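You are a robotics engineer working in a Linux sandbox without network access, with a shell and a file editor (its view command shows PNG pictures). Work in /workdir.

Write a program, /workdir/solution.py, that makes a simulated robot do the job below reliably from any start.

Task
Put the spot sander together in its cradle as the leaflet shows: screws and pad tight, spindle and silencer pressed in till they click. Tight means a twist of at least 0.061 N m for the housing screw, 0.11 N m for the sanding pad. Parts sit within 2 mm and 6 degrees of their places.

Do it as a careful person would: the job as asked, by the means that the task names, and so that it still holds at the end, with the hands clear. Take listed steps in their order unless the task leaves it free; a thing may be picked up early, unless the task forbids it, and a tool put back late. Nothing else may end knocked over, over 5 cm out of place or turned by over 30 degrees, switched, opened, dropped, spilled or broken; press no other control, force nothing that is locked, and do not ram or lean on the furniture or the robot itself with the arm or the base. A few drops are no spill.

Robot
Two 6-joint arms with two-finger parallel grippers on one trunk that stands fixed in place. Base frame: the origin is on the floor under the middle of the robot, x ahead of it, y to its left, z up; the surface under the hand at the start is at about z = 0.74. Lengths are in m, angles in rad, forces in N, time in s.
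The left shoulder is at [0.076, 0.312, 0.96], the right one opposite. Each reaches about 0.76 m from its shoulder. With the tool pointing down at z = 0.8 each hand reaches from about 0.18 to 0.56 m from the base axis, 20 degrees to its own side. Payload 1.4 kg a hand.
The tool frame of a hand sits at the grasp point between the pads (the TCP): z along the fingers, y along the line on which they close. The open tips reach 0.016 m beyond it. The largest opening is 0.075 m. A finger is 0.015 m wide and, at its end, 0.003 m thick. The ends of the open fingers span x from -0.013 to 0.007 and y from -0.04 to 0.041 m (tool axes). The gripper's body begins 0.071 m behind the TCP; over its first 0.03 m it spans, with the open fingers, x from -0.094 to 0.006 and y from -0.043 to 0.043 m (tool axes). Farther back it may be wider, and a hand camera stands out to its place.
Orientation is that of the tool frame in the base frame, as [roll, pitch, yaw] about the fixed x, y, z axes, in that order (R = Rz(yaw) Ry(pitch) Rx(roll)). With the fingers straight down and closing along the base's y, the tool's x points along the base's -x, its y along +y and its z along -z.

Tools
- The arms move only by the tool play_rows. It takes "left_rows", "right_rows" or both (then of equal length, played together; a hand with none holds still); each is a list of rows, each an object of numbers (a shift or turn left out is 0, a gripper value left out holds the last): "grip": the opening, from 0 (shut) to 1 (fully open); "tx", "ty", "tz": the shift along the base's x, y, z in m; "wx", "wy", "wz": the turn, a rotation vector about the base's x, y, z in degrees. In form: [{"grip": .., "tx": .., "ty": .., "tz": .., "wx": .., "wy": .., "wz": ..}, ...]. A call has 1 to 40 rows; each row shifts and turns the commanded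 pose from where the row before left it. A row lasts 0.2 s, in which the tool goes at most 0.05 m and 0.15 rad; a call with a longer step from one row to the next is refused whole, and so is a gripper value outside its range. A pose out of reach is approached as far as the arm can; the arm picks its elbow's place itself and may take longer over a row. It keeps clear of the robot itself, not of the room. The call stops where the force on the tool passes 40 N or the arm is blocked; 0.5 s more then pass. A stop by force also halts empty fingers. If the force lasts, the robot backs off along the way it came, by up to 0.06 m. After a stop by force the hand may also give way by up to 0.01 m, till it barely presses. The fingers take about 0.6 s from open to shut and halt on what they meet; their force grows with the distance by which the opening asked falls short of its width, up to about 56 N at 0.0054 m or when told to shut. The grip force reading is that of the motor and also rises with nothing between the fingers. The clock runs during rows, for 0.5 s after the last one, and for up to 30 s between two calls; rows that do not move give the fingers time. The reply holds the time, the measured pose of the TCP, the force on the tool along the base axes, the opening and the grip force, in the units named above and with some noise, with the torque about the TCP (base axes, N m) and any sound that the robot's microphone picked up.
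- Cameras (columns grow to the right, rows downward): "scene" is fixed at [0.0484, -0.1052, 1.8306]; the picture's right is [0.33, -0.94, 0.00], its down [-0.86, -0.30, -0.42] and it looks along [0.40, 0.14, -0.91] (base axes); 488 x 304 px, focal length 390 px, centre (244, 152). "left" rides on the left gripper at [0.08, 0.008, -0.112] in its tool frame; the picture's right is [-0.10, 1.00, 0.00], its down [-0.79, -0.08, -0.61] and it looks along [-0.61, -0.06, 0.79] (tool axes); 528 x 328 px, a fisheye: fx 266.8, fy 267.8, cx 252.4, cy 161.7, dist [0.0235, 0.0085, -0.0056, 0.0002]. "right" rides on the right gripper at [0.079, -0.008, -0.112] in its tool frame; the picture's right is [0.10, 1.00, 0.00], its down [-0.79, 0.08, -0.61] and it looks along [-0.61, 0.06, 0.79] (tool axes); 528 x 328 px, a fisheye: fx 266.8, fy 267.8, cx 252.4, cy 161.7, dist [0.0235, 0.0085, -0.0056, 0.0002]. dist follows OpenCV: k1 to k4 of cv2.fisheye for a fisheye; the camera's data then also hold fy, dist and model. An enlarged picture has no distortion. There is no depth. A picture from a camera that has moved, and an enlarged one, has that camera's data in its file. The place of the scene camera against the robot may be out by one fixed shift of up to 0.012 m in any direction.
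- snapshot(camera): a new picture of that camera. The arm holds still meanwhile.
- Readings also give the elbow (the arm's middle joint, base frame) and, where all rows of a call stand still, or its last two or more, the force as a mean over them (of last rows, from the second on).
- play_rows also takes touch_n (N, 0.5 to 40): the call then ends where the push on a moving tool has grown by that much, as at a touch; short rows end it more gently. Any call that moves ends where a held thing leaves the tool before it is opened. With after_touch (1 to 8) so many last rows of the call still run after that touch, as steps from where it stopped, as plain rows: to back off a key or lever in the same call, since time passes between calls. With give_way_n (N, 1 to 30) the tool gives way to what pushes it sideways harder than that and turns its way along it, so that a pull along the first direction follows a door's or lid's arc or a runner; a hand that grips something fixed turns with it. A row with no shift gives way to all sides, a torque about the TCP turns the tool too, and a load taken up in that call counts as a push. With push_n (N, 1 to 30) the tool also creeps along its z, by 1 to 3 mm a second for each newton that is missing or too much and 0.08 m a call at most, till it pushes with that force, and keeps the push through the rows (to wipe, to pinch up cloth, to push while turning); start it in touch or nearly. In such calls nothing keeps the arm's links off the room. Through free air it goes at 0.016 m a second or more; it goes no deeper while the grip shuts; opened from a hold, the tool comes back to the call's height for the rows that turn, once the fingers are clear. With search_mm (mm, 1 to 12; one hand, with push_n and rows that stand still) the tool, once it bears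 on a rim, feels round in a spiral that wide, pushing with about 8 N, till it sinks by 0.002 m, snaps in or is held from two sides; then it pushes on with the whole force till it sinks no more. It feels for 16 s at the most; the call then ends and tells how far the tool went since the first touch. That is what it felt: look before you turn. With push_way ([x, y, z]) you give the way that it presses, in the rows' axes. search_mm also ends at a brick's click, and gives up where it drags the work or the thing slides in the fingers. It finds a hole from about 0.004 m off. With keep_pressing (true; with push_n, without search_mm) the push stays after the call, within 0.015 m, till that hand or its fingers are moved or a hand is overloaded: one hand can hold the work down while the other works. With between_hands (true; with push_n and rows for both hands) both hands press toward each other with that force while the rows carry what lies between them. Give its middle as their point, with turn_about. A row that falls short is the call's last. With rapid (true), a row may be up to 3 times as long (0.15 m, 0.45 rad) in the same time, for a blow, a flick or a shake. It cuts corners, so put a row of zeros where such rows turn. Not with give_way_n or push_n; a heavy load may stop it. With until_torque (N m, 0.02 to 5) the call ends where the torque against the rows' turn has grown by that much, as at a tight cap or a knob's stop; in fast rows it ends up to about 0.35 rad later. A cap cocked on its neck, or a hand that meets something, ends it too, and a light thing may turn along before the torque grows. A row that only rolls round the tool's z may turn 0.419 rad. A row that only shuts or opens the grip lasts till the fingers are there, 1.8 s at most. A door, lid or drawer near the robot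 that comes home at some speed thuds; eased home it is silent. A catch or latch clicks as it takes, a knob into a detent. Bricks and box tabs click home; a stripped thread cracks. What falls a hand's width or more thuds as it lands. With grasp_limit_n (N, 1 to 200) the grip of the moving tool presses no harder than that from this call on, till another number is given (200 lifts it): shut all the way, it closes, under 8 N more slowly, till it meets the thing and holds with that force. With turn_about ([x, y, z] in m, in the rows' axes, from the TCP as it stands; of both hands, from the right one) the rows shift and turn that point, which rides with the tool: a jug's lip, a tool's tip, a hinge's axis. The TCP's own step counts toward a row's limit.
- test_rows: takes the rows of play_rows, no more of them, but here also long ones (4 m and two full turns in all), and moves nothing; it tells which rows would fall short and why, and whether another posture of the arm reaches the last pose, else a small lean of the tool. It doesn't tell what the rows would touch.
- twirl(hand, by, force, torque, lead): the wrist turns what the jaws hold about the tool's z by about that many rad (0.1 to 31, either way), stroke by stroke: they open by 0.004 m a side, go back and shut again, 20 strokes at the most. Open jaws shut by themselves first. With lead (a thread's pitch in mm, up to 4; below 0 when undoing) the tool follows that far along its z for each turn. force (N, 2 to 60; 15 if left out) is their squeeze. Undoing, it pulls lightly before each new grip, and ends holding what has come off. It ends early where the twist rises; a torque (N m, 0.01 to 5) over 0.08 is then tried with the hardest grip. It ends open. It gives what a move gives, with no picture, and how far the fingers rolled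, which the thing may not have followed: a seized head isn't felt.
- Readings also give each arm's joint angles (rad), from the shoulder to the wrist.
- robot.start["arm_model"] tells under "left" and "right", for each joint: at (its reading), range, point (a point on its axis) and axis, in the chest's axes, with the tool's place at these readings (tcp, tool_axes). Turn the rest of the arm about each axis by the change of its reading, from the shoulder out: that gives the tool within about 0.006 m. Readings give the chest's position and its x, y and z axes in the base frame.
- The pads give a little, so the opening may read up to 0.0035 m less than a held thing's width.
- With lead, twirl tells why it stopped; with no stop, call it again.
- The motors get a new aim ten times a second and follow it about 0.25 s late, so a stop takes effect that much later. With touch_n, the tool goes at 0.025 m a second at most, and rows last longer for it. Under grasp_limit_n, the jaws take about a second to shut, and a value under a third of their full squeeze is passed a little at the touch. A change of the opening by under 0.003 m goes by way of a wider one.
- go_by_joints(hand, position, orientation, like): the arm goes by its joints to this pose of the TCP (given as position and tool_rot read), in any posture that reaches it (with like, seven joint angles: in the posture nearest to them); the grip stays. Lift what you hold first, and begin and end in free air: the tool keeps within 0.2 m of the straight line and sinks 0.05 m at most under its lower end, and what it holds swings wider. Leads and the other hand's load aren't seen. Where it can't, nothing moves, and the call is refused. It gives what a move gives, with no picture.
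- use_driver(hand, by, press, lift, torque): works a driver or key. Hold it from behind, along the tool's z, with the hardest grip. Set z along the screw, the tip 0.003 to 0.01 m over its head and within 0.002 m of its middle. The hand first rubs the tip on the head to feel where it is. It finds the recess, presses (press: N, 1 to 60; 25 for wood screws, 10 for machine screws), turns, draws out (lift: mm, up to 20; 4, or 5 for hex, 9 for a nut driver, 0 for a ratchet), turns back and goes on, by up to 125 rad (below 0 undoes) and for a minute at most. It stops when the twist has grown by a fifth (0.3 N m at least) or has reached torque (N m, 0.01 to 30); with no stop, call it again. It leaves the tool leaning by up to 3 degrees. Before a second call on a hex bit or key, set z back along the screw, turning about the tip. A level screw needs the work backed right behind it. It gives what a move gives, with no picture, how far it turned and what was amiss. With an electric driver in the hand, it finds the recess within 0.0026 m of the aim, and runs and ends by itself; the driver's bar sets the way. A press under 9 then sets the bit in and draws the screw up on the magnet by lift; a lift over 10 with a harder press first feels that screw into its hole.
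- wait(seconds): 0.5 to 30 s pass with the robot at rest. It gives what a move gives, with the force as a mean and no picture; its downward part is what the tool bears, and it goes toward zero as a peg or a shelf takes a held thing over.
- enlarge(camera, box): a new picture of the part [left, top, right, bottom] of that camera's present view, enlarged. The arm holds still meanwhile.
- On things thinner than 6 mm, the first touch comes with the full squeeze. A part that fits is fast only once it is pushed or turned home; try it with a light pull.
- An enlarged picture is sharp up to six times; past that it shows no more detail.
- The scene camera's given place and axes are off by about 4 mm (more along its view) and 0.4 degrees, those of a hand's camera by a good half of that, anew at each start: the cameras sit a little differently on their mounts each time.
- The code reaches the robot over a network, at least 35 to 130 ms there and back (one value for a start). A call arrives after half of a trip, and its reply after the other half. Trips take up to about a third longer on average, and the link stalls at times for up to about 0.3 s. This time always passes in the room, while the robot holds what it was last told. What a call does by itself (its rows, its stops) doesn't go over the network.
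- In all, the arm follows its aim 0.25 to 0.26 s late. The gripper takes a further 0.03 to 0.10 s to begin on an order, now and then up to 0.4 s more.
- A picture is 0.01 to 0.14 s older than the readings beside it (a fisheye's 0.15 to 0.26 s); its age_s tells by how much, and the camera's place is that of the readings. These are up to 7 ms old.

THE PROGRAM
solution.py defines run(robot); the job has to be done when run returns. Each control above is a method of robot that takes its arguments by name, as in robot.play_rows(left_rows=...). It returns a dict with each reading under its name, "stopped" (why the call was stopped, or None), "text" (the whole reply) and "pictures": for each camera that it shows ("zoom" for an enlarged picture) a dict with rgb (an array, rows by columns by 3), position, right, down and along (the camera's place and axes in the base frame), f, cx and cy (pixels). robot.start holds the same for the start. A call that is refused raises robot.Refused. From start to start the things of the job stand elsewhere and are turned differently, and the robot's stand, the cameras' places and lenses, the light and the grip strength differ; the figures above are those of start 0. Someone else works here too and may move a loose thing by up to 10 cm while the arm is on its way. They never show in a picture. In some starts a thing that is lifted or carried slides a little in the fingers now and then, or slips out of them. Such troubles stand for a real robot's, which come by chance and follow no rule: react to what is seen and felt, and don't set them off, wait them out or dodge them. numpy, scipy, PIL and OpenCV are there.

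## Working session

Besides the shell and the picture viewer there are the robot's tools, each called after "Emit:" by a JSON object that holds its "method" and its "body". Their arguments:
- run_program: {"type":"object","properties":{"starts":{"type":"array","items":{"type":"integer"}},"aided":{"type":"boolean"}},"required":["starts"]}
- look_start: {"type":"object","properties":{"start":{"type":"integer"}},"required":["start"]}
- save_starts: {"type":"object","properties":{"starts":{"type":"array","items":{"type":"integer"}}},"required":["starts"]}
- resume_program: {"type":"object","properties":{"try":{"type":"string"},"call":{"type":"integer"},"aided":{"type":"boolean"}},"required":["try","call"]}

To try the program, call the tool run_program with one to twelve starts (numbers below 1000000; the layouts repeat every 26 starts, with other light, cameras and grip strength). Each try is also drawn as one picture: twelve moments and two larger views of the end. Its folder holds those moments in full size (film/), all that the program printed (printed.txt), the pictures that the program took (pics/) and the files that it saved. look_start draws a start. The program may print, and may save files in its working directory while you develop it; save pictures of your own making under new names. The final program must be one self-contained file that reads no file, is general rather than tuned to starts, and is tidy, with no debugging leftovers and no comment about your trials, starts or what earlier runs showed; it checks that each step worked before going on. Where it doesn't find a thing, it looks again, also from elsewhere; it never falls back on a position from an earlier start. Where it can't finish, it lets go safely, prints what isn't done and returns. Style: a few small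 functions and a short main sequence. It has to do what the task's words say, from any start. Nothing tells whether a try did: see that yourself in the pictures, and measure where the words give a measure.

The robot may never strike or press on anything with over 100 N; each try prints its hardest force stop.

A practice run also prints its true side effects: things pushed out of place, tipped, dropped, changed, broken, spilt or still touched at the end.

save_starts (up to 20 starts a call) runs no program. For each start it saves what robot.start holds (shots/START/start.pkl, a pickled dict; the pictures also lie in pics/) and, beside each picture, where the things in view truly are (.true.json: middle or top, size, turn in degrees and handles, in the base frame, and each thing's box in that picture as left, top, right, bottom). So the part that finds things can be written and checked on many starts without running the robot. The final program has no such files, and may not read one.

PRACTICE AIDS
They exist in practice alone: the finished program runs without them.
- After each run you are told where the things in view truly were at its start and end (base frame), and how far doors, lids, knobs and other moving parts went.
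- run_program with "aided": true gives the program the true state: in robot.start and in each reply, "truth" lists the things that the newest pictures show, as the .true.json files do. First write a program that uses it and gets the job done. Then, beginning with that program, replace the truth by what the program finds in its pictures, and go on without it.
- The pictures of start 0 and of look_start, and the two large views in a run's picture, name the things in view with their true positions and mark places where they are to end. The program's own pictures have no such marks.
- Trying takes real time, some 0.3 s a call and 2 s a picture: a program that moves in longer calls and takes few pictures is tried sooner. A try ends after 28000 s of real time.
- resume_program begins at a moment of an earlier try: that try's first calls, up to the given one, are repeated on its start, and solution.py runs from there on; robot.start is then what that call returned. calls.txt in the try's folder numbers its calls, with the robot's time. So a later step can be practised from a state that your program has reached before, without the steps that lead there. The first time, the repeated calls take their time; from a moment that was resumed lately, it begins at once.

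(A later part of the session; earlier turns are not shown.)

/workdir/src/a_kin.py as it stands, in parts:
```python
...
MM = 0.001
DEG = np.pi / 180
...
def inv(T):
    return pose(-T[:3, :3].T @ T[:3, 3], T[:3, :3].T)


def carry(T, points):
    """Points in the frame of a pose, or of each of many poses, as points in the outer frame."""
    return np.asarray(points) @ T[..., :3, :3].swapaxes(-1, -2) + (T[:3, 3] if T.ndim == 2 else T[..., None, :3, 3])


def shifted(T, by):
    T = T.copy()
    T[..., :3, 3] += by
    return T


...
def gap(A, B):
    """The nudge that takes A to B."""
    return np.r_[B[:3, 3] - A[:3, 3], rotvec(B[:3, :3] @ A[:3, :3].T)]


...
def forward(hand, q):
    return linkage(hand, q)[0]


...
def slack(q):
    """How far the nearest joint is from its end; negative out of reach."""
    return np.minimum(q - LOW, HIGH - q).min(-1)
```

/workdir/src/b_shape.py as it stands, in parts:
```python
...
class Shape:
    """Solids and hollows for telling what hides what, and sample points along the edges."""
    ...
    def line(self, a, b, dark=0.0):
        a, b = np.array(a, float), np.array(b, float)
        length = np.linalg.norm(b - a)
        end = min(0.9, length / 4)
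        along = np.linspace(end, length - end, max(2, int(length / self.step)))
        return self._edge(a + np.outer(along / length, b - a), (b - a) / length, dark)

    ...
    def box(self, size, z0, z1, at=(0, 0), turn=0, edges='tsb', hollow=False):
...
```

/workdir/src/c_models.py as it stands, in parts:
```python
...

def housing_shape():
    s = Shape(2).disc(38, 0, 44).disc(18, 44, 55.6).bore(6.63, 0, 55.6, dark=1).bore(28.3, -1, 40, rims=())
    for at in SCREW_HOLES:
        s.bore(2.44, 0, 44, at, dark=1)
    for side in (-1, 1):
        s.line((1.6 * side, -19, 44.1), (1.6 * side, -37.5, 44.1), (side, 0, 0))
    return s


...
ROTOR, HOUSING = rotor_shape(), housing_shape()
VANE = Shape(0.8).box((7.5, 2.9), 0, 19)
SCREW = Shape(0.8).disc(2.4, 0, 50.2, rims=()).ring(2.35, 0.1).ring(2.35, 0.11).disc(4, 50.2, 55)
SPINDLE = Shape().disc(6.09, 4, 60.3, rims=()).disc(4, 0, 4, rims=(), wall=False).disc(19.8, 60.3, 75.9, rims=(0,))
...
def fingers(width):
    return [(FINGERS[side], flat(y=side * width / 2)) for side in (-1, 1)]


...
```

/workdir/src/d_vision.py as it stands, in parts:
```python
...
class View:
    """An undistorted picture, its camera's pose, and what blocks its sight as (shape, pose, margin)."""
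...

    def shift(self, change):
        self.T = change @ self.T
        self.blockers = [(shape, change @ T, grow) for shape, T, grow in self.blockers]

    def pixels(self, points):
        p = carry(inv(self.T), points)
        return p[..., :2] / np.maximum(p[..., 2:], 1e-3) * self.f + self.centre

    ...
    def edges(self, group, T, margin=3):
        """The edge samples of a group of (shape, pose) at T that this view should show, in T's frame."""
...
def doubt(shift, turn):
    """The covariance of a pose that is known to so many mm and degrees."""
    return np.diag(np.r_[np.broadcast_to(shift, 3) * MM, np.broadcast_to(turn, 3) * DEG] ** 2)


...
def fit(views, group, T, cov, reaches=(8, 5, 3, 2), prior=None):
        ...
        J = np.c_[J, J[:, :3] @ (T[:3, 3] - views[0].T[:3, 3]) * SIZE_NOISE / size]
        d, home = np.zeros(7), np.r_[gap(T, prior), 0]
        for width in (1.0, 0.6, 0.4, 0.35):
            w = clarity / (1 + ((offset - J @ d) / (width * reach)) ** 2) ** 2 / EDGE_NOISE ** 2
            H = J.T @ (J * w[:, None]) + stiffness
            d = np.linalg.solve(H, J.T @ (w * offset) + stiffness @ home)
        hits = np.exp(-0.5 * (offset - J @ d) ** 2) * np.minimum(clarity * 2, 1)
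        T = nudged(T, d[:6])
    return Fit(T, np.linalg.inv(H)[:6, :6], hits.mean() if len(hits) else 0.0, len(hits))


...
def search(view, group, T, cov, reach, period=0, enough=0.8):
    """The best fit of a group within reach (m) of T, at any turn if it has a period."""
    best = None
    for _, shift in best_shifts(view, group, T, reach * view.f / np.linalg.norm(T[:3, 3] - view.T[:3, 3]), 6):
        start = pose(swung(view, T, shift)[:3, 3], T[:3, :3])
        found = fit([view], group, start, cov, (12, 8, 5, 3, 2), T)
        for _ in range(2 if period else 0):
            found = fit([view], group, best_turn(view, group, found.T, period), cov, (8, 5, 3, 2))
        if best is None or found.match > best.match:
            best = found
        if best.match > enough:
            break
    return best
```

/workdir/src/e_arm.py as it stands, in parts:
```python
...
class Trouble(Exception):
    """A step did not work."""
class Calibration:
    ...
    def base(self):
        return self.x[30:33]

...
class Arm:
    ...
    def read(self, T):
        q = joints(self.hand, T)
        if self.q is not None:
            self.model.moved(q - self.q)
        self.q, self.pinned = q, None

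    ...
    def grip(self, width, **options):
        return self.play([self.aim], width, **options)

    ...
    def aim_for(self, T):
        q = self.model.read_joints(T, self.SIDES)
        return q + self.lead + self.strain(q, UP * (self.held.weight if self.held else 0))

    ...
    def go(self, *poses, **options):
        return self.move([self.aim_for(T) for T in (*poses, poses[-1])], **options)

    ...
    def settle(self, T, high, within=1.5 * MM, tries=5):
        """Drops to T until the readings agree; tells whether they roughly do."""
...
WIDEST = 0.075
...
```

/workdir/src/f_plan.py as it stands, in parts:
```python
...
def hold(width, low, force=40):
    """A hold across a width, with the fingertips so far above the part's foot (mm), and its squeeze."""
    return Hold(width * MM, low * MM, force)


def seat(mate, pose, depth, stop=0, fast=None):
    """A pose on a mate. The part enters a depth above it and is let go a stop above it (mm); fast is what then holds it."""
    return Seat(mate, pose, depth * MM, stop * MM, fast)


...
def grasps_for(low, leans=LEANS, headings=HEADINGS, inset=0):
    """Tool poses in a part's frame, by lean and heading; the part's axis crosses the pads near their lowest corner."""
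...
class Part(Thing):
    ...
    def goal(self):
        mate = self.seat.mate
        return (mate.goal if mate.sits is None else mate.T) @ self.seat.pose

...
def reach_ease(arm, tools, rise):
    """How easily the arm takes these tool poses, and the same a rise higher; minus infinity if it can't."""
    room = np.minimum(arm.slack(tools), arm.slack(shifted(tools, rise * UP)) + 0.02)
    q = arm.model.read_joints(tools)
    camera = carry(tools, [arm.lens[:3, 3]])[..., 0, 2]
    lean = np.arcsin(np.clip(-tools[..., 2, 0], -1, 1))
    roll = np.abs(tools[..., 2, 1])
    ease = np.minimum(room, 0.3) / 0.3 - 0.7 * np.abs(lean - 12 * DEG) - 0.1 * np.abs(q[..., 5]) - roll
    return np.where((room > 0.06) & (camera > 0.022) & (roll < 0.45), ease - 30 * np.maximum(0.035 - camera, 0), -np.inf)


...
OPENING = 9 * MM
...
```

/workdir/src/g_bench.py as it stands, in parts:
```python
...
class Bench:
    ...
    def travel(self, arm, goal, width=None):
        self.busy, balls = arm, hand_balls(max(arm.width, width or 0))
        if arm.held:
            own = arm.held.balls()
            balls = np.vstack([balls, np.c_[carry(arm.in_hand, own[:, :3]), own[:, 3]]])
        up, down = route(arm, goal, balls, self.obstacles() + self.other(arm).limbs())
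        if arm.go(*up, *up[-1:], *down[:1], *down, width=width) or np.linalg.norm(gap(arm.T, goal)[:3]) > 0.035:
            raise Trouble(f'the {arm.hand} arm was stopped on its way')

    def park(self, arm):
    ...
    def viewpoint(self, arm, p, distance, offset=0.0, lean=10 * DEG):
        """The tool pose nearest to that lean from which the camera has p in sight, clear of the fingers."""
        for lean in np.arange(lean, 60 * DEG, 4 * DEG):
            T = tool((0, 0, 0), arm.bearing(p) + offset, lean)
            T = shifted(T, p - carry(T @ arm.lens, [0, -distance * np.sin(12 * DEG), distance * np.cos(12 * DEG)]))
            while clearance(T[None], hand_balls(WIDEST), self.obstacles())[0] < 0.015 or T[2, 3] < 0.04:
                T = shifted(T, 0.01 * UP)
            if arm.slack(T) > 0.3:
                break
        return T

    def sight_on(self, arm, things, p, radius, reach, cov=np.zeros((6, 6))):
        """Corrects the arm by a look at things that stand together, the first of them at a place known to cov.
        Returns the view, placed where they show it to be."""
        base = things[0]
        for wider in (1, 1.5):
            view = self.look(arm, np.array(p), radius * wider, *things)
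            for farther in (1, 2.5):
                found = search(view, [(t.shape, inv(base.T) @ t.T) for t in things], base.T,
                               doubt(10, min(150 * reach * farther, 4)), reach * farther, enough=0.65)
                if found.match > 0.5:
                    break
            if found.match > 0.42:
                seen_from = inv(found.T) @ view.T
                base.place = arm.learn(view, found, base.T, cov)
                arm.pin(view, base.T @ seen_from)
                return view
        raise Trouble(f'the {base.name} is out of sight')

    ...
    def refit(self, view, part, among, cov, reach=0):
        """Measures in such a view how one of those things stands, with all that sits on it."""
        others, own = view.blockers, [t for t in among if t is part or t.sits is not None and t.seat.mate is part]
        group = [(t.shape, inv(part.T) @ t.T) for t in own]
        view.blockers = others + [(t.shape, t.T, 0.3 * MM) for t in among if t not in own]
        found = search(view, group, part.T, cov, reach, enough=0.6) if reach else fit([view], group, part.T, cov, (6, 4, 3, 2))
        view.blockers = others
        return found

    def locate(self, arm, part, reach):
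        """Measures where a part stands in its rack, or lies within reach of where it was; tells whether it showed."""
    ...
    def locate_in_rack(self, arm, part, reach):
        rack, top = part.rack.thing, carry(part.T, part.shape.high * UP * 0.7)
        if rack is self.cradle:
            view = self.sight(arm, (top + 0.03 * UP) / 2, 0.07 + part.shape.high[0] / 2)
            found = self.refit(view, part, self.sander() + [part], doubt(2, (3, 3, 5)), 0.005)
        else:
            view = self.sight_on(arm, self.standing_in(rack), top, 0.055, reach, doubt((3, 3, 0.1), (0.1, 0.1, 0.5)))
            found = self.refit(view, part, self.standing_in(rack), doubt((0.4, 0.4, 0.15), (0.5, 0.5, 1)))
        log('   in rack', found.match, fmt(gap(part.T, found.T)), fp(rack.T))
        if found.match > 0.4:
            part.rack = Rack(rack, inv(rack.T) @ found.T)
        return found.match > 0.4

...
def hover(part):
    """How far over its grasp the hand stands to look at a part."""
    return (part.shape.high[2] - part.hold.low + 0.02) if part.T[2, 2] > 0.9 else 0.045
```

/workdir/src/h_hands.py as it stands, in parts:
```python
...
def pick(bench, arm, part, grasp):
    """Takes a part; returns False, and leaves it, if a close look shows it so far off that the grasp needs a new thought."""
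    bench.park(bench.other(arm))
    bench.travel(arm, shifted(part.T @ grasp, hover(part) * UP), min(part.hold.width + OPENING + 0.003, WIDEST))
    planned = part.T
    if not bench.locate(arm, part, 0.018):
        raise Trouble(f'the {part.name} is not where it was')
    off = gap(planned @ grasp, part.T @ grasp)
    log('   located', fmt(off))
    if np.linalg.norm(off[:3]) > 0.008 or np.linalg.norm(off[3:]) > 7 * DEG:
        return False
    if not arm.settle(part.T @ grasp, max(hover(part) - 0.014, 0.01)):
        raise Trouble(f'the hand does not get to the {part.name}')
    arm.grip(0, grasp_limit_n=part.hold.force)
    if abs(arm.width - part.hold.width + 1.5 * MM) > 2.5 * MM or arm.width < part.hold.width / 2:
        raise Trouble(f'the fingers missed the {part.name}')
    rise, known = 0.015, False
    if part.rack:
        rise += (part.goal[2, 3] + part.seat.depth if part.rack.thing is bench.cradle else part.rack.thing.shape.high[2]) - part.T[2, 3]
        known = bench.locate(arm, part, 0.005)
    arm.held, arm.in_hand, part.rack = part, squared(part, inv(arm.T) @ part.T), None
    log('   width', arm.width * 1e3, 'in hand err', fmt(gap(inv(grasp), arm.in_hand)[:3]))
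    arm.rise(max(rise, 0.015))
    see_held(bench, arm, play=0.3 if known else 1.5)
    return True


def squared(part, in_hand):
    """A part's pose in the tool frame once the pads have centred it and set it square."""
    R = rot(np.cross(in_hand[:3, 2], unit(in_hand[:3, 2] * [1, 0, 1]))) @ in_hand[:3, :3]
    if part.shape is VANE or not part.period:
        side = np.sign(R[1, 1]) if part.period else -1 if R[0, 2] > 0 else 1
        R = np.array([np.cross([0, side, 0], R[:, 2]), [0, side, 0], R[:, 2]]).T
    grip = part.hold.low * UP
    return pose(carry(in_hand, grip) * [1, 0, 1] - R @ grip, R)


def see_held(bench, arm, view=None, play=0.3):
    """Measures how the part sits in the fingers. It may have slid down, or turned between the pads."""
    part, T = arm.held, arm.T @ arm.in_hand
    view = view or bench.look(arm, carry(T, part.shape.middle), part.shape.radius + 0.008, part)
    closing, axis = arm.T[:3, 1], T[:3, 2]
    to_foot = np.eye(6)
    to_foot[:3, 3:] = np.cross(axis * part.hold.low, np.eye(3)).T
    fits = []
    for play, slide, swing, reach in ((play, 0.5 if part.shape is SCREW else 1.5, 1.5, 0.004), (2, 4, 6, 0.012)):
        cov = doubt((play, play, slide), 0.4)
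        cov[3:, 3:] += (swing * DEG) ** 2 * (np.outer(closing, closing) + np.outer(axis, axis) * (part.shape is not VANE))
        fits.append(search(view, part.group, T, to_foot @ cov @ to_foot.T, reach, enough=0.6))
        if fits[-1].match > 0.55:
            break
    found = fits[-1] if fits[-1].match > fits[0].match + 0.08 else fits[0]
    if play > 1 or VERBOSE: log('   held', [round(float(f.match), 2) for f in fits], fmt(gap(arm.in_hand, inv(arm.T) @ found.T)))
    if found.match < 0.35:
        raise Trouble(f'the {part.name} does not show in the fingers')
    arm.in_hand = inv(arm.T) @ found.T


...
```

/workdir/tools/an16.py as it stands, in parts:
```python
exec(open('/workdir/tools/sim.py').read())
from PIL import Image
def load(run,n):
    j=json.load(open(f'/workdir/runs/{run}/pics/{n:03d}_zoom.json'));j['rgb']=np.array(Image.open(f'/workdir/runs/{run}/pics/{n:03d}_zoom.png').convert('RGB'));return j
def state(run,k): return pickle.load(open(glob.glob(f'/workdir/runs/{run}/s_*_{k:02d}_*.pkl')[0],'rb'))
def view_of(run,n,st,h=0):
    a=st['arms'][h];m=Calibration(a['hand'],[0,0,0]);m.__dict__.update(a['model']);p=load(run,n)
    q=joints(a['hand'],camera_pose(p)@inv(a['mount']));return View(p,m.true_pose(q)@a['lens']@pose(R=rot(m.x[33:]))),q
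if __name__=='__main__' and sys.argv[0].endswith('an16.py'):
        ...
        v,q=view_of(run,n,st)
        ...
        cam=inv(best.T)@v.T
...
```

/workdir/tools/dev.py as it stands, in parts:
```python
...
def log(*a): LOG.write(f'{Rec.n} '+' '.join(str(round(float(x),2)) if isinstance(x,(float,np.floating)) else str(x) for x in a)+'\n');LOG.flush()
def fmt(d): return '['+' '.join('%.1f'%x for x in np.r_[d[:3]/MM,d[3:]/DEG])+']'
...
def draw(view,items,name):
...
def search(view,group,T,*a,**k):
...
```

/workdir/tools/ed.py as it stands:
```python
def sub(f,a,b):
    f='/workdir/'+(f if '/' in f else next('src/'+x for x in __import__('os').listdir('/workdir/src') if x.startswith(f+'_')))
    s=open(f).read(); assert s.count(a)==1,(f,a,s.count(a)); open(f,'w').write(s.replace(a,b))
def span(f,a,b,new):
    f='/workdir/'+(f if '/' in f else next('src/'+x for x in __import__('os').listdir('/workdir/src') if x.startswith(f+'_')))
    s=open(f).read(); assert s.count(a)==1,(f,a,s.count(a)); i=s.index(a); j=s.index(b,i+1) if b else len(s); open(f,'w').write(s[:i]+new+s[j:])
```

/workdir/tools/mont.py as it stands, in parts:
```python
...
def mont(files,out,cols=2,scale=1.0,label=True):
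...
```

View /workdir/v/a.png

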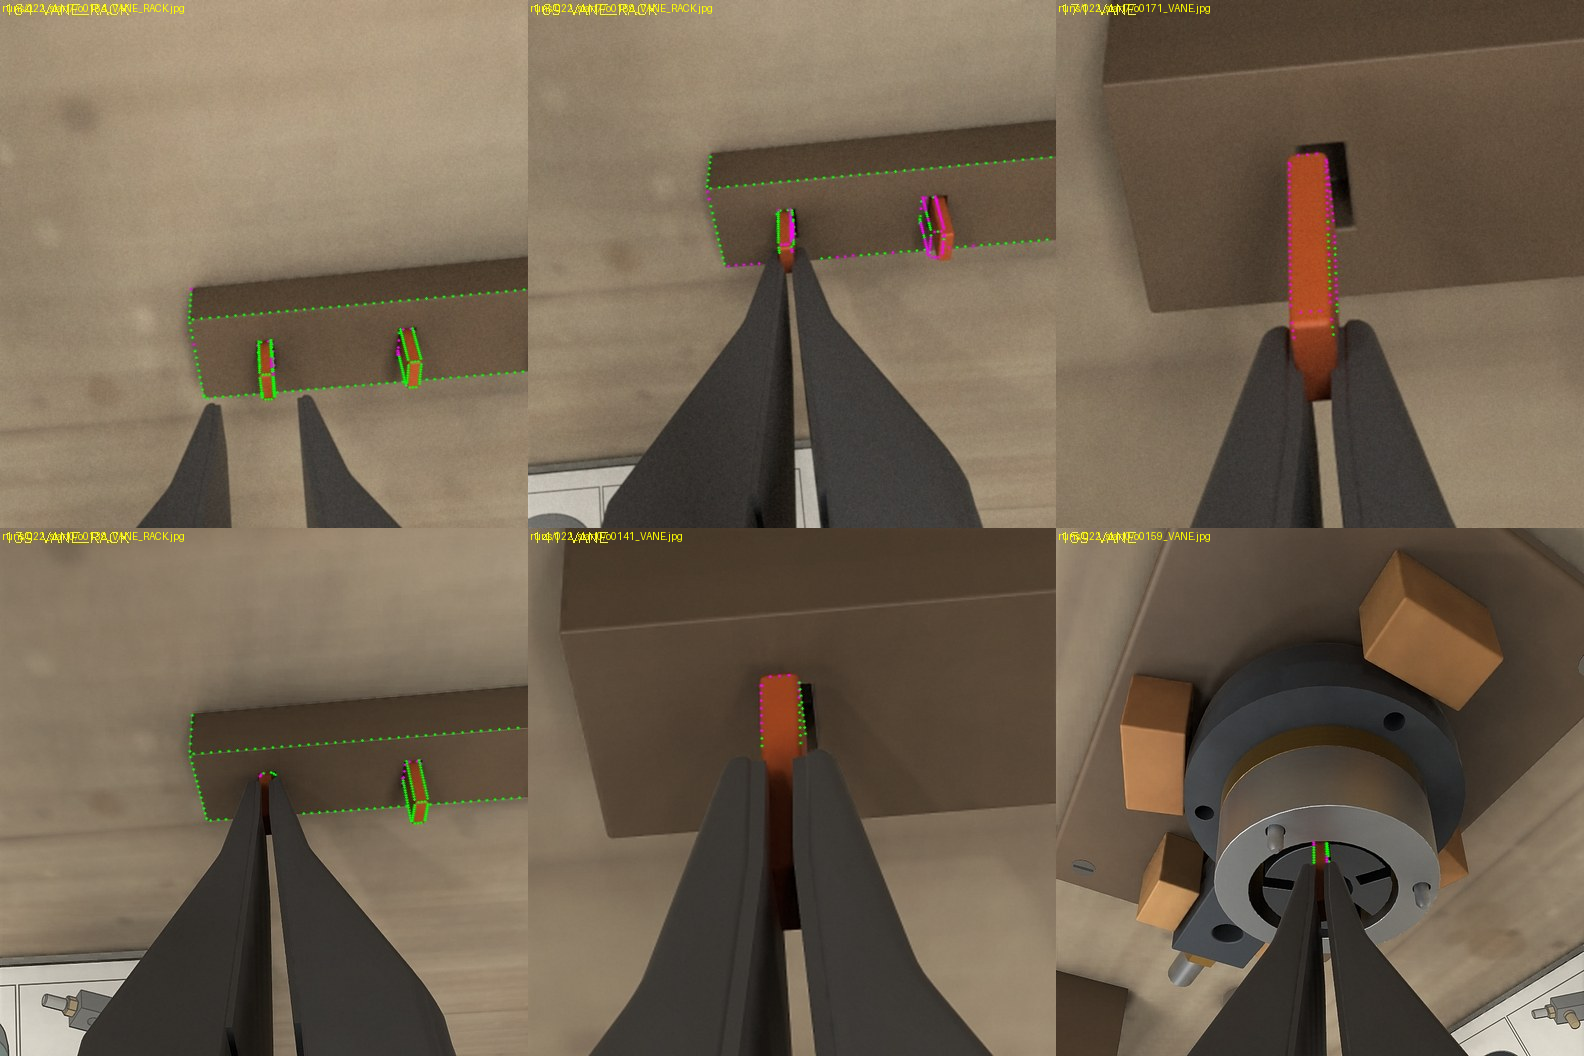

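```bash
cd /workdir; sed -n 1,140p src/a_kin.py | grep -n -i -B1 -A12 "LOW\|^import\|^from" | sed -n 1,90p; cat tools/lib.py | head -30; cat tools/lays.py | head -20; python3 - <<'E'
import pickle
s=pickle.load(open('/workdir/shots/3/start.pkl','rb'));print({k:(v if not isinstance(v,(dict,str)) else '..') for k,v in s.items()})
print({k:v for k,v in s['pictures']['left'].items() if k!='rgb'})
E
cat runs/022_start7/pics/215_zoom.json | tr -d ' \n'
```

```text
1:from collections import namedtuple
2:from contextlib import suppress
3:from functools import partial
4-
5:import numpy as np
6:import cv2
7:from scipy.linalg import block_diag
8:from scipy.spatial import ConvexHull
9:from scipy.spatial.transform import Rotation
10-
11-MM = 0.001
12-DEG = np.pi / 180
13-TABLE = 0.74
14-UP = np.array([0.0, 0.0, 1.0])
15-
16-
17-# ---------------------------------------------------------------- poses
18-
19-def pose(p=(0, 0, 0), R=np.eye(3)):
20-    T = np.eye(4)
21-    T[:3, :3], T[:3, 3] = R, p
--
88-TCP_FROM_WRIST = np.array([0.044, 0.0, 0.1663])
89:LOW = np.array([-2.5, -1.535, 0.3, -1.535, -1.535, -2.059])
90-HIGH = np.array([2.5, 2.059, 3.054, 1.535, 1.535, 2.059])
91-
92-
93-def linkage(hand, q):
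94-    """Tool pose, and a point and the axis of each joint."""
95-    R = rot((0, 0, q[0]))
96-    across = R[:, 1]
97-    shoulder = SHOULDER[hand] + 0.02 * R[:, 0]
98-    elbow = shoulder + R @ [UPPER * np.sin(q[1]), 0, UPPER * np.cos(q[1])]
99-    slope = q[1] + q[2] - np.pi / 2
100-    fore = elbow + R @ [FORE * np.cos(slope - FORE_BEND), 0, -FORE * np.sin(slope - FORE_BEND)]
101-    R = R @ rot((0, slope + q[3], 0))
--
139-    """How far the nearest joint is from its end; negative out of reach."""
140:    return np.minimum(q - LOW, HIGH - q).min(-1)
import sys,pickle,glob,time,json
sys.path[:0]=['/workdir/tools']
from mont import mont
for f in sorted(glob.glob('/workdir/src/[a-y]_*.py')): exec(compile(open(f).read(),f,'exec'))
np.set_printoptions(precision=2,suppress=True,linewidth=200)
def draw(view,items,scale=1):
    im=cv2.resize(view.rgb,None,fx=scale,fy=scale,interpolation=cv2.INTER_CUBIC)
    for group,T in items:
        s=view.edges(group,T)
        if len(s)<1: continue
        uv,n,sg=view.project(s,T);o,c=view.nearest_edges(uv,n,sg,2)
        for p,oo in zip((uv+.5)*scale-.5,o):
            cv2.circle(im,(int(p[0]*16),int(p[1]*16)),14,(0,255,0) if abs(oo)<1 else (255,0,255),-1,cv2.LINE_AA,4)
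    return im
def readpose(r,h): return pose(r[h+'_position'],Rotation.from_euler('xyz',r[h+'_tool_rot']).as_matrix())
I4=np.eye(4)
def fmt(d): return '['+' '.join('%.2f'%x for x in np.r_[d[:3]/MM,d[3:]/DEG])+']'
def bundle(make,par,items,iters=6,reach=(6,4,3,3,2,2),free=None):
    """items: list of [view,T]; make(par)->group; refine par and T's"""
    names=[k for k in par if free is None or k in free]
    for it in range(iters):
        g=make(par);gs=[make({**par,k:par[k]+1e-3}) for k in names]
        H=np.eye(len(names))*.05;b=np.zeros(len(names))
        for item in items:
            v,T=item
            T=item[1]=fit([v],g,T,doubt(20,10),(reach[it],2,2)).T
            def allpts(g):
                out=[]
                for sh,at in g:
                    P,D,dk=sh.outline(carry(inv(T@at),v.T[:3,3]));out.append(np.stack([carry(at,P),D@at[:3,:3].T,dk@at[:3,:3].T],1))
import json,glob,numpy as np
def layout(st):
    out=[]
    for f in sorted(glob.glob(f'/workdir/shots/{st}/pics/*.true.json')):
        for x in json.load(open(f))['things']:
            if not any(y['name']==x['name'] and np.allclose(y['centre'],x['centre']) for y in out): out.append(x)
    return out
CR={6:(.51,-.09),15:(.51,-.09),1:(.51,-.04),4:(.51,-.04),8:(.51,-.04),14:(.51,-.04),5:(.51,.06),7:(.51,.11),19:(.46,-.14)}
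def cradle_at(st): return CR.get(st,(.51,.01))
{'stopped': None, 'text': '..', 'time_s': 0.0, 'left_position': [0.263, 0.4595, 1.0267], 'left_tool_rot': [3.128, 0.005, -3.14], 'left_contact_force': [0.0, 0.2, 0.1], 'left_ft_torque': [0.0, 0.01, 0.0], 'left_grip_width': 0.075, 'left_grip_force': 0.1, 'left_joint angles': [-0.567, 0.087, 0.0, 1.548, 1.494, 1.58, -0.565], 'left_elbow': [0.0963, 0.3229, 1.2231], 'right_position': [0.2594, -0.4635, 0.9738], 'right_tool_rot': [-3.133, -0.004, 3.14], 'right_contact_force': [0.4, -0.1, 0.5], 'right_ft_torque': [-0.04, -0.04, -0.04], 'right_grip_width': 0.075, 'right_grip_force': 0.0, 'right_joint angles': [-0.586, 0.08, 0.0, 1.768, 1.293, 1.58, -0.585], 'right_elbow': [0.094, -0.3228, 1.2229], 'chest position': [-0.0002, 0.0002, 0.9601], 'chest axes': [[1.0, 0.0, 0.0], [0.0, 1.0, 0.0], [0.0, 0.0, 1.0]], 'pictures': '..', 'arm_model': '..'}
{'position': array([0.1828, 0.4652, 1.1371]), 'right': array([0.0948, 0.9954, 0.0134]), 'down': array([ 0.7844, -0.0831,  0.6148]), 'along': array([ 0.6131, -0.0478, -0.7886]), 'f': 266.8, 'cx': 252.4, 'cy': 161.7, 'fy': 267.8, 'dist': array([ 0.0235,  0.0085, -0.0056,  0.0002]), 'model': 'fisheye', 'age_s': 0.198}
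{"position":[0.4577,0.2035,0.9313],"right":[0.8451,0.5342,-0.0218],"down":[0.3849,-0.5797,0.7182],"along":[0.371,-0.6154,-0.6956],"f":668.4,"cx":265.2,"cy":451.5,"age_s":0.2}
```

```bash
cd /workdir; cat > /tmp/e.py <<'E'
exec(open('/workdir/tools/ed.py').read())
sub('a','-1.535, 0.3, -1.535','-1.535, 0.52, -1.535')
sub('f','np.minimum(room, 0.3) / 0.3','np.minimum(room, 0.2) / 0.2')
sub('f','(room > 0.06)','(room > 0.04)')
sub('g','arm.slack(T) > 0.3','arm.slack(T) > 0.16')
sub('c',"VANE = Shape(0.8).box((7.5, 2.9), 0, 19)\n","VANE = vane_shape()\n")
sub('c','def housing_shape():','''def vane_shape():
    s = Shape(0.8).box((7.5, 2.9), 0, 19)
    for x in (-3.75, 3.75) * 3:
        s.line((x, -1.45, 0), (x, 1.45, 0))
    return s


def housing_shape():''')
sub('d','''    def shift(self, change):''','''    def by_redness(self):
        """The same view, with edges only where something red meets something else."""
        view = View(dict(rgb=self.rgb, f=self.f, cx=self.centre[0] + 0.5, cy=self.centre[1] + 0.5), self.T)
        view.tone, view.blockers = self.tone[..., [0, 0, 0]] - self.tone[..., [1, 1, 1]], self.blockers
        return view

    def shift(self, change):''')
sub('d','hits.mean() if len(hits) else 0.0','hits.sum() / max(len(hits), 12)')
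sub('d','''    best = None
    for _, shift''','''    best, view = None, view.by_redness() if group[0][0] is VANE else view
    for _, shift''')
E
python3 /tmp/e.py; head -5 runs/022_start7/calls.txt; tail -5 runs/022_start7/calls.txt; ls runs/022_start7/pics | grep png | tail -12 | tr '\n' ' '; (python3 tools/t2.py 0 1 2 3 4 5 6 7 8 9 > /tmp/a.txt & python3 tools/t2.py 10 11 12 13 14 15 16 17 18 19 > /tmp/b.txt; wait); cat /tmp/a.txt /tmp/b.txt | grep -v leaflet | sed 's/ | /|/g'
```

```text
1 0.6 s enlarge
2 3.5 s play_rows
3 3.6 s enlarge
4 5.3 s play_rows
5 5.4 s enlarge
190 317.4 s play_rows
191 317.5 s enlarge
192 318.9 s play_rows
193 319.9 s play_rows
194 320.9 s play_rows
190_zoom.png 192_zoom.png 198_zoom.png 200_zoom.png 202_zoom.png 204_zoom.png 206_zoom.png 208_zoom.png 212_zoom.png 215_zoom.png 218_zoom.png 222_zoom.png  0|fir l0.7@18|bro l0.9@18|rot l0.8@24|cyl l0.5@36|van l0.8@18|van l0.8@18|gre r0.9@24|sec r0.9@24|hou pick0.9 goal0.8|scr r0.3@30 Sl128@30|scr r1.0@18 Sr168@30|scr r0.3@30 Sl56@30|spi r-0.2@60|sil r1.2@12|pad r1.0@24 Sl148@48 10
 1|fir r0.9@12|bro r0.8@24|rot l0.9@24|cyl r0.6@-6|van l0.7@24|van l0.7@24|gre r1.1@18|sec r1.0@24|hou r1.1@18|scr r0.7@24 Sl120@36|scr r1.0@18 Sr192@30|scr r0.7@24 Sr48@24|spi r0.4@36|sil r1.2@12|pad r1.1@18 Sr160@48 11
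 2|fir l0.7@18|bro l0.9@18|rot l1.1@18|cyl l1.1@18|van l0.8@18|van l0.8@18|gre r-0.1@24|sec l1.1@18|hou r0.4@-24|scr r0.3@30 Sl128@30|scr r1.0@18 Sr168@30|scr r0.3@30 Sl56@30|spi r-1.7@90|sil r1.2@12|pad r1.0@24 Sl148@48 11
 3|fir l0.7@18|bro l0.1@36|rot l0.5@36|cyl l0.8@24|van l0.8@18|van l0.8@18|gre l1.0@18|sec r0.9@24|hou r0.9@24|scr r0.3@30 Sl128@30|scr r1.0@18 Sr168@30|scr r0.3@30 Sl56@30|spi l0.4@-24|sil r1.2@12|pad r1.0@24 Sl148@48 10
 4|fir l0.6@24|bro r0.9@18|rot r0.9@24|cyl l0.7@30|van l0.7@24|van l0.7@24|gre r-1.7@12|sec r1.0@24|hou r0.9@18|scr r0.7@24 Sl120@36|scr r1.0@18 Sr192@30|scr r0.7@24 Sr48@24|spi r-0.2@60|sil r1.2@12|pad r1.1@18 Sr160@48 10
 5|fir l0.9@12|bro pick0.8 goal0.8|rot l1.0@18|cyl l1.1@12|van l0.9@12|van l0.9@12|gre l1.0@12|sec r0.8@30|hou r0.7@30|scr l0.5@36 Sl132@30|scr r0.9@24 Sr148@48|scr r0.0@36 Sl80@24|spi r-0.1@54|sil r1.1@18|pad r0.8@30 Sl164@36 10
 6|fir r0.9@12|bro r-1.0@42|rot r0.9@24|cyl r0.5@36|van l0.6@30|van l0.6@30|gre r1.0@12|sec r1.2@12|hou r1.1@12|scr r1.0@18 Sl116@42|scr r1.0@18 Sr200@30|scr r1.0@18 Sr76@18|spi r0.3@36|sil r1.2@12|pad r1.1@18 Sr180@12 11
 7|fir l0.9@12|bro l0.9@12|rot l1.1@12|cyl l1.2@12|van l0.9@12|van l0.8@12|gre l1.2@12|sec l0.5@36|hou pick1.0 goal1.0|scr l0.6@30 Sl132@30|scr r0.7@30 Sl148@30|scr l0.3@36 Sl96@18|spi r-0.4@66|sil r0.9@24|pad r0.6@36 Sl208@12 10
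 8|fir r0.9@12|bro l0.7@24|rot l0.9@24|cyl l0.9@24|van l0.7@24|van l0.7@24|gre r1.1@18|sec r1.1@18|hou r0.8@24|scr r0.7@24 Sl120@36|scr r1.0@18 Sr192@30|scr r0.7@24 Sr48@24|spi r-0.3@60|sil r1.2@12|pad r1.1@18 Sr160@48 10
 9|fir l0.7@18|bro l-0.5@48|rot l1.0@18|cyl l0.9@18|van l0.8@18|van l0.8@18|gre l1.1@18|sec r1.0@24|hou r0.4@-24|scr r0.3@30 Sl128@30|scr r1.0@18 Sr168@30|scr r0.3@30 Sl56@30|spi l0.3@-24|sil r1.2@12|pad r1.0@24 Sl148@48 10
10|fir l0.7@18|bro l0.9@18|rot l1.0@18|cyl l1.1@18|van l0.8@18|van l0.8@18|gre r0.9@24|sec l1.1@18|hou r0.7@30|scr r0.3@30 Sl128@30|scr r1.0@18 Sr168@30|scr r0.3@30 Sl56@30|spi r-0.4@66|sil r1.2@12|pad r1.0@24 Sl148@48 11
11|fir l0.7@18|bro l0.6@24|rot l1.1@18|cyl pick0.0 goal0.9|van l0.8@18|van l0.8@18|gre r-1.1@30|sec l1.1@18|hou r0.9@24|scr r0.3@30 Sl128@30|scr r1.0@18 Sr168@30|scr r0.3@30 Sl56@30|spi l0.4@-24|sil r1.2@12|pad r1.0@24 Sl148@48 10
12|fir l0.7@18|bro l0.7@24|rot l1.1@18|cyl l1.1@18|van l0.8@18|van l0.8@18|gre r0.8@24|sec r1.0@24|hou r0.9@24|scr r0.3@30 Sl128@30|scr r1.0@18 Sr168@30|scr r0.3@30 Sl56@30|spi r-0.2@60|sil r1.2@12|pad r1.0@24 Sl148@48 10
13|fir l0.7@18|bro l0.6@24|rot l0.9@24|cyl l0.4@-12|van l0.8@18|van l0.8@18|gre r0.5@30|sec r1.0@24|hou r0.9@24|scr r0.3@30 Sl128@30|scr r1.0@18 Sr168@30|scr r0.3@30 Sl56@30|spi r-0.0@-36|sil r1.2@12|pad r1.0@24 Sl148@48 9
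14|fir r0.9@12|bro l0.8@24|rot r1.1@18|cyl l0.8@24|van l0.7@24|van l0.7@24|gre r1.0@18|sec l1.0@24|hou r1.0@18|scr r0.7@24 Sl120@36|scr r1.0@18 Sr192@30|scr r0.7@24 Sr48@24|spi r0.1@-36|sil r1.2@12|pad r1.1@18 Sr160@48 11
15|fir r0.9@12|bro r0.9@12|rot r0.7@30|cyl r1.0@12|van l0.6@30|van l0.6@30|gre r1.0@12|sec l0.8@30|hou r1.0@12|scr r1.0@18 Sl116@42|scr r1.0@18 Sr200@30|scr r1.0@18 Sr76@18|spi r-0.5@72|sil r1.2@12|pad r1.1@18 Sr180@12 11
16|fir l0.7@18|bro l0.9@18|rot r0.4@36|cyl l1.0@18|van l0.8@18|van l0.8@18|gre r0.9@24|sec l1.1@18|hou l1.0@24|scr r0.3@30 Sl128@30|scr r1.0@18 Sr168@30|scr r0.3@30 Sl56@30|spi r-1.9@-60|sil r1.2@12|pad r1.0@24 Sl148@48 11
17|fir l0.7@18|bro l0.8@18|rot l1.1@18|cyl r0.9@24|van l0.8@18|van l0.8@18|gre r-1.8@24|sec l1.1@18|hou r-0.5@-30|scr r0.3@30 Sl128@30|scr r1.0@18 Sr168@30|scr r0.3@30 Sl56@30|spi l0.4@-24|sil r1.2@12|pad r1.0@24 Sl148@48 10
18|fir l0.7@18|bro l-1.3@30|rot l1.1@18|cyl l1.0@18|van l0.8@18|van l0.8@18|gre r0.9@24|sec r1.0@24|hou r0.9@24|scr r0.3@30 Sl128@30|scr r1.0@18 Sr168@30|scr r0.3@30 Sl56@30|spi l0.4@-24|sil r1.2@12|pad r1.0@24 Sl148@48 9
19|fir r1.0@0|bro r0.8@24|rot r1.2@12|cyl l0.5@36|van l0.6@30|van l0.6@30|gre r1.0@6|sec l0.8@30|hou r1.1@12|scr r1.1@12 Sr160@0|scr r1.0@18 Sr196@30|scr r1.1@12 Sr176@0|spi r0.3@36|sil r1.2@12|pad r1.2@12 Sr240@0 13
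```

```bash
cd /workdir; cat > /tmp/e.py <<'E'
exec(open('/workdir/tools/ed.py').read())
sub('g','''        if arm.go(*up, *up[-1:], *down[:1], *down, width=width) or np.linalg.norm(gap(arm.T, goal)[:3]) > 0.035:
''','''        if arm.go(*up, *up[-1:], *down[:1], *down, width=width) or np.linalg.norm(gap(arm.T, goal)[:3]) > 0.035:
            arm.aim = forward(arm.hand, arm.aim_for(arm.T))
''')
span('g','''            for farther in (1, 2.5):''','''            if found.match > 0.42:''','''            group, fits = [(t.shape, inv(base.T) @ t.T) for t in things], []
            for farther in (1, 2.5):
                fits.append(search(view, group, base.T, doubt(10, min(150 * reach * farther, 4)), reach * farther, enough=0.65))
                if fits[-1].match > 0.62:
                    break
            found = max(fits, key=lambda found: found.match)
''')
sub('g','''        view.blockers = others + [(t.shape, t.T, 0.3 * MM) for t in among if t not in own]
''','''        view.blockers = [b for b in others if b[0] is not part.shape] + [(t.shape, t.T, 0.3 * MM) for t in among if t not in own]
''')
sub('g','doubt((0.4, 0.4, 0.15), (0.5, 0.5, 1)))','doubt((0.6, 0.6, 0.15), 2), 0.0025)')
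sub('g','''if part.T[2, 2] > 0.9 else 0.045''','''if part.T is None or part.T[2, 2] > 0.9 else 0.045''')
span('h','''    if not arm.settle(part.T @ grasp''','''def squared''','''    close_on(bench, arm, part, grasp)
    rise, rack = 0.015, part.rack
    if rack:
        rise += (part.goal[2, 3] + part.seat.depth if rack.thing is bench.cradle else rack.thing.shape.high[2]) - part.T[2, 3]
    arm.held, arm.in_hand, part.rack = part, squared(part, inv(arm.T) @ part.T), None
    log('   width', arm.width * 1e3, 'in hand err', fmt(gap(inv(grasp), arm.in_hand)[:3]))
    arm.rise(max(rise, 0.015))
    see_held(bench, arm, play=0.3 if rack else 1.5)
    return True


def close_on(bench, arm, part, grasp):
    """Comes down and grips a part. In a rack, which shows just where the fingers are, it does so until they are right."""
    for high in (hover(part) - 0.014, 0, 0):
        if not arm.settle(part.T @ grasp, max(high, 0.01)):
            raise Trouble(f'the hand does not get to the {part.name}')
        arm.grip(0, grasp_limit_n=part.hold.force)
        gripped = abs(arm.width - part.hold.width + 1.5 * MM) < 2.5 * MM and arm.width > part.hold.width / 2
        if part.rack:
            bench.locate(arm, part, 0.006)
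        if gripped and (not part.rack or np.linalg.norm(gap(part.T @ grasp, arm.T)[:3]) < 2.8 * MM):
            return
        if not part.rack:
            break
        log('   regrip', arm.width * 1e3, fmt(gap(part.T @ grasp, arm.T)))
        arm.grip(min(part.hold.width + OPENING, WIDEST))
    raise Trouble(f'the fingers missed the {part.name}')


''')
sub('h','''    closing, axis = arm.T''','''    if len(view.edges(part.group, T)) < 15:
        return
    closing, axis = arm.T''')
sub('h','0.5 if part.shape is SCREW else 1.5, 1.5','0.5 if part.shape in (SCREW, VANE) else 1.5, 1.5')
E
python3 /tmp/e.py
cat > /tmp/t.py <<'E'
exec(open('/workdir/tools/an16.py').read())
import os,re
ims=[]
for run in ('022_start2','022_start0','022_start7','022_start5'):
    st=state(run,4);a=st['arms'][0]
    calls=[l.split() for l in open(f'runs/{run}/calls.txt')];en=[int(c[0]) for c in calls if c[-1]=='enlarge']
    pics=sorted(int(os.path.basename(f)[:3]) for f in glob.glob(f'runs/{run}/pics/*_zoom.png'));assert len(pics)==len(en)
    cn=sorted(int(os.path.basename(f)[1:5]) for f in glob.glob(f'runs/{run}/o*_VANE.jpg'))[:14]
    lg=open(f'runs/{run}/log.txt').read().split('===== 5')[1]
    lean=float(re.search(r'lean ([\d.]+)',lg)[1]);err=np.array(re.search(r'in hand err \[(.*)\]',lg)[1].split(),float)*MM
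    T=shifted(inv(grasps_for(11.5*MM,[lean*DEG],[0])[0,0]),err);o=run+' '
    for k,c in enumerate(cn):
        v=View(load(run,pics[en.index(c)]),a['lens']);v.blockers=[(s,at,1.2*MM) for s,at in fingers(.002)]
        cov=doubt((.3,.3,.5),.4);cov[4,4]+=(1.5*DEG)**2
        f=search(v,[(VANE,I4)],T,cov,.004,enough=.6)
        o+=f'\n  {c} m{f.match:.2f} n{f.count} '+fmt(gap(T,f.T));
        if k in(0,3,7,9):
            r=v.by_redness();im=draw(r,[([(VANE,I4)],f.T)]);uv=v.pixels(carry(f.T,[0,0,.006])).astype(int);h=int(v.f*.012/.15)
            ims.append(cv2.resize(im[max(uv[1]-h,0):uv[1]+h,max(uv[0]-h,0):uv[0]+h],(300,300),interpolation=cv2.INTER_CUBIC))
        if f.match>.55: T=f.T
    print(o)
mont(ims,'v/a.png',4)
E
python3 /tmp/t.py
```

```text
022_start2 
  140 m0.68 n35 [-0.29 0.12 -0.39 0.00 0.38 0.01]
  142 m0.72 n36 [0.08 0.32 0.16 0.01 -0.11 0.01]
  144 m0.80 n36 [-0.01 -0.16 -0.05 -0.00 0.00 0.01]
  146 m0.80 n35 [-0.10 -0.12 -0.17 -0.00 0.13 -0.00]
  148 m0.78 n36 [0.12 -0.00 0.16 0.01 -0.17 0.00]
  150 m0.22 n36 [-0.00 -0.00 -0.00 0.00 -0.00 0.00]
  152 m0.02 n40 [0.00 -0.01 -0.00 -0.00 -0.00 -0.00]
  155 m0.73 n36 [0.00 0.23 0.03 0.00 -0.01 0.01]
  157 m0.75 n36 [0.01 -0.13 -0.00 0.02 -0.00 0.01]
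  159 m0.76 n36 [0.03 -0.15 0.02 0.00 -0.05 -0.00]
  161 m0.75 n36 [0.01 0.03 0.01 0.00 -0.01 0.00]
  163 m0.79 n36 [-0.03 0.01 -0.04 0.01 0.03 0.01]
  165 m0.81 n38 [0.07 0.03 0.10 0.01 -0.10 0.01]
  167 m0.72 n38 [0.00 0.03 0.01 0.02 0.00 0.01]
022_start0 
  141 m0.70 n38 [-0.41 -0.05 -0.63 -0.03 0.57 0.01]
  143 m0.77 n39 [-0.02 -0.03 -0.04 0.01 0.02 0.01]
  145 m0.80 n39 [0.08 0.04 0.11 -0.00 -0.12 0.00]
  147 m0.86 n39 [0.02 0.05 0.02 0.01 -0.03 0.01]
  149 m0.80 n39 [-0.01 0.05 -0.02 -0.01 0.01 0.00]
  151 m0.71 n39 [-0.06 -0.00 -0.10 0.01 0.10 -0.00]
  153 m0.85 n39 [0.09 -0.05 0.11 0.01 -0.13 0.01]
  155 m0.85 n39 [0.02 0.03 0.02 0.01 -0.03 0.00]
  157 m0.81 n39 [0.00 -0.01 -0.01 0.02 0.00 0.00]
  159 m0.54 n36 [-0.01 -0.12 -0.03 0.02 0.02 0.01]
  161 m0.00 n44 [0.00 0.00 0.00 0.00 0.00 0.00]
  164 m0.78 n39 [-0.08 -0.02 -0.13 0.01 0.12 -0.00]
  166 m0.79 n39 [0.05 0.13 0.07 -0.02 -0.07 -0.01]
  168 m0.78 n39 [0.00 -0.13 -0.02 0.01 -0.01 -0.00]
022_start7 
  171 m0.60 n89 [0.01 -0.20 -0.09 -0.13 -0.19 -0.04]
  173 m0.65 n87 [-0.13 -0.14 -0.22 -0.08 0.45 -0.01]
  175 m0.56 n88 [0.20 0.33 0.29 0.06 0.13 0.01]
  177 m0.69 n87 [-0.24 -0.24 -0.37 -0.08 0.28 0.02]
  179 m0.73 n87 [-0.05 -0.08 -0.10 -0.11 -0.16 0.03]
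  182 m0.64 n87 [-0.03 0.02 -0.06 -0.15 -0.36 -0.01]
  185 m0.60 n88 [-0.02 0.02 -0.04 -0.04 0.04 0.02]
  188 m0.72 n85 [0.08 0.22 0.12 0.18 0.37 0.02]
  191 m0.74 n86 [0.01 0.02 0.02 0.10 0.46 0.02]
022_start5 
  187 m0.64 n44 [-0.52 -0.03 -0.80 0.00 0.66 -0.01]
  189 m0.93 n42 [-0.14 0.06 -0.18 0.05 0.19 0.03]
  191 m0.70 n42 [0.06 0.04 0.09 0.02 -0.08 0.02]
  193 m0.78 n45 [0.17 -0.08 0.22 -0.02 -0.25 0.01]
  195 m0.22 n47 [0.01 -0.14 -0.01 -0.03 -0.04 -0.01]
  197 m0.27 n47 [0.05 -0.07 0.05 -0.01 -0.06 -0.01]
```

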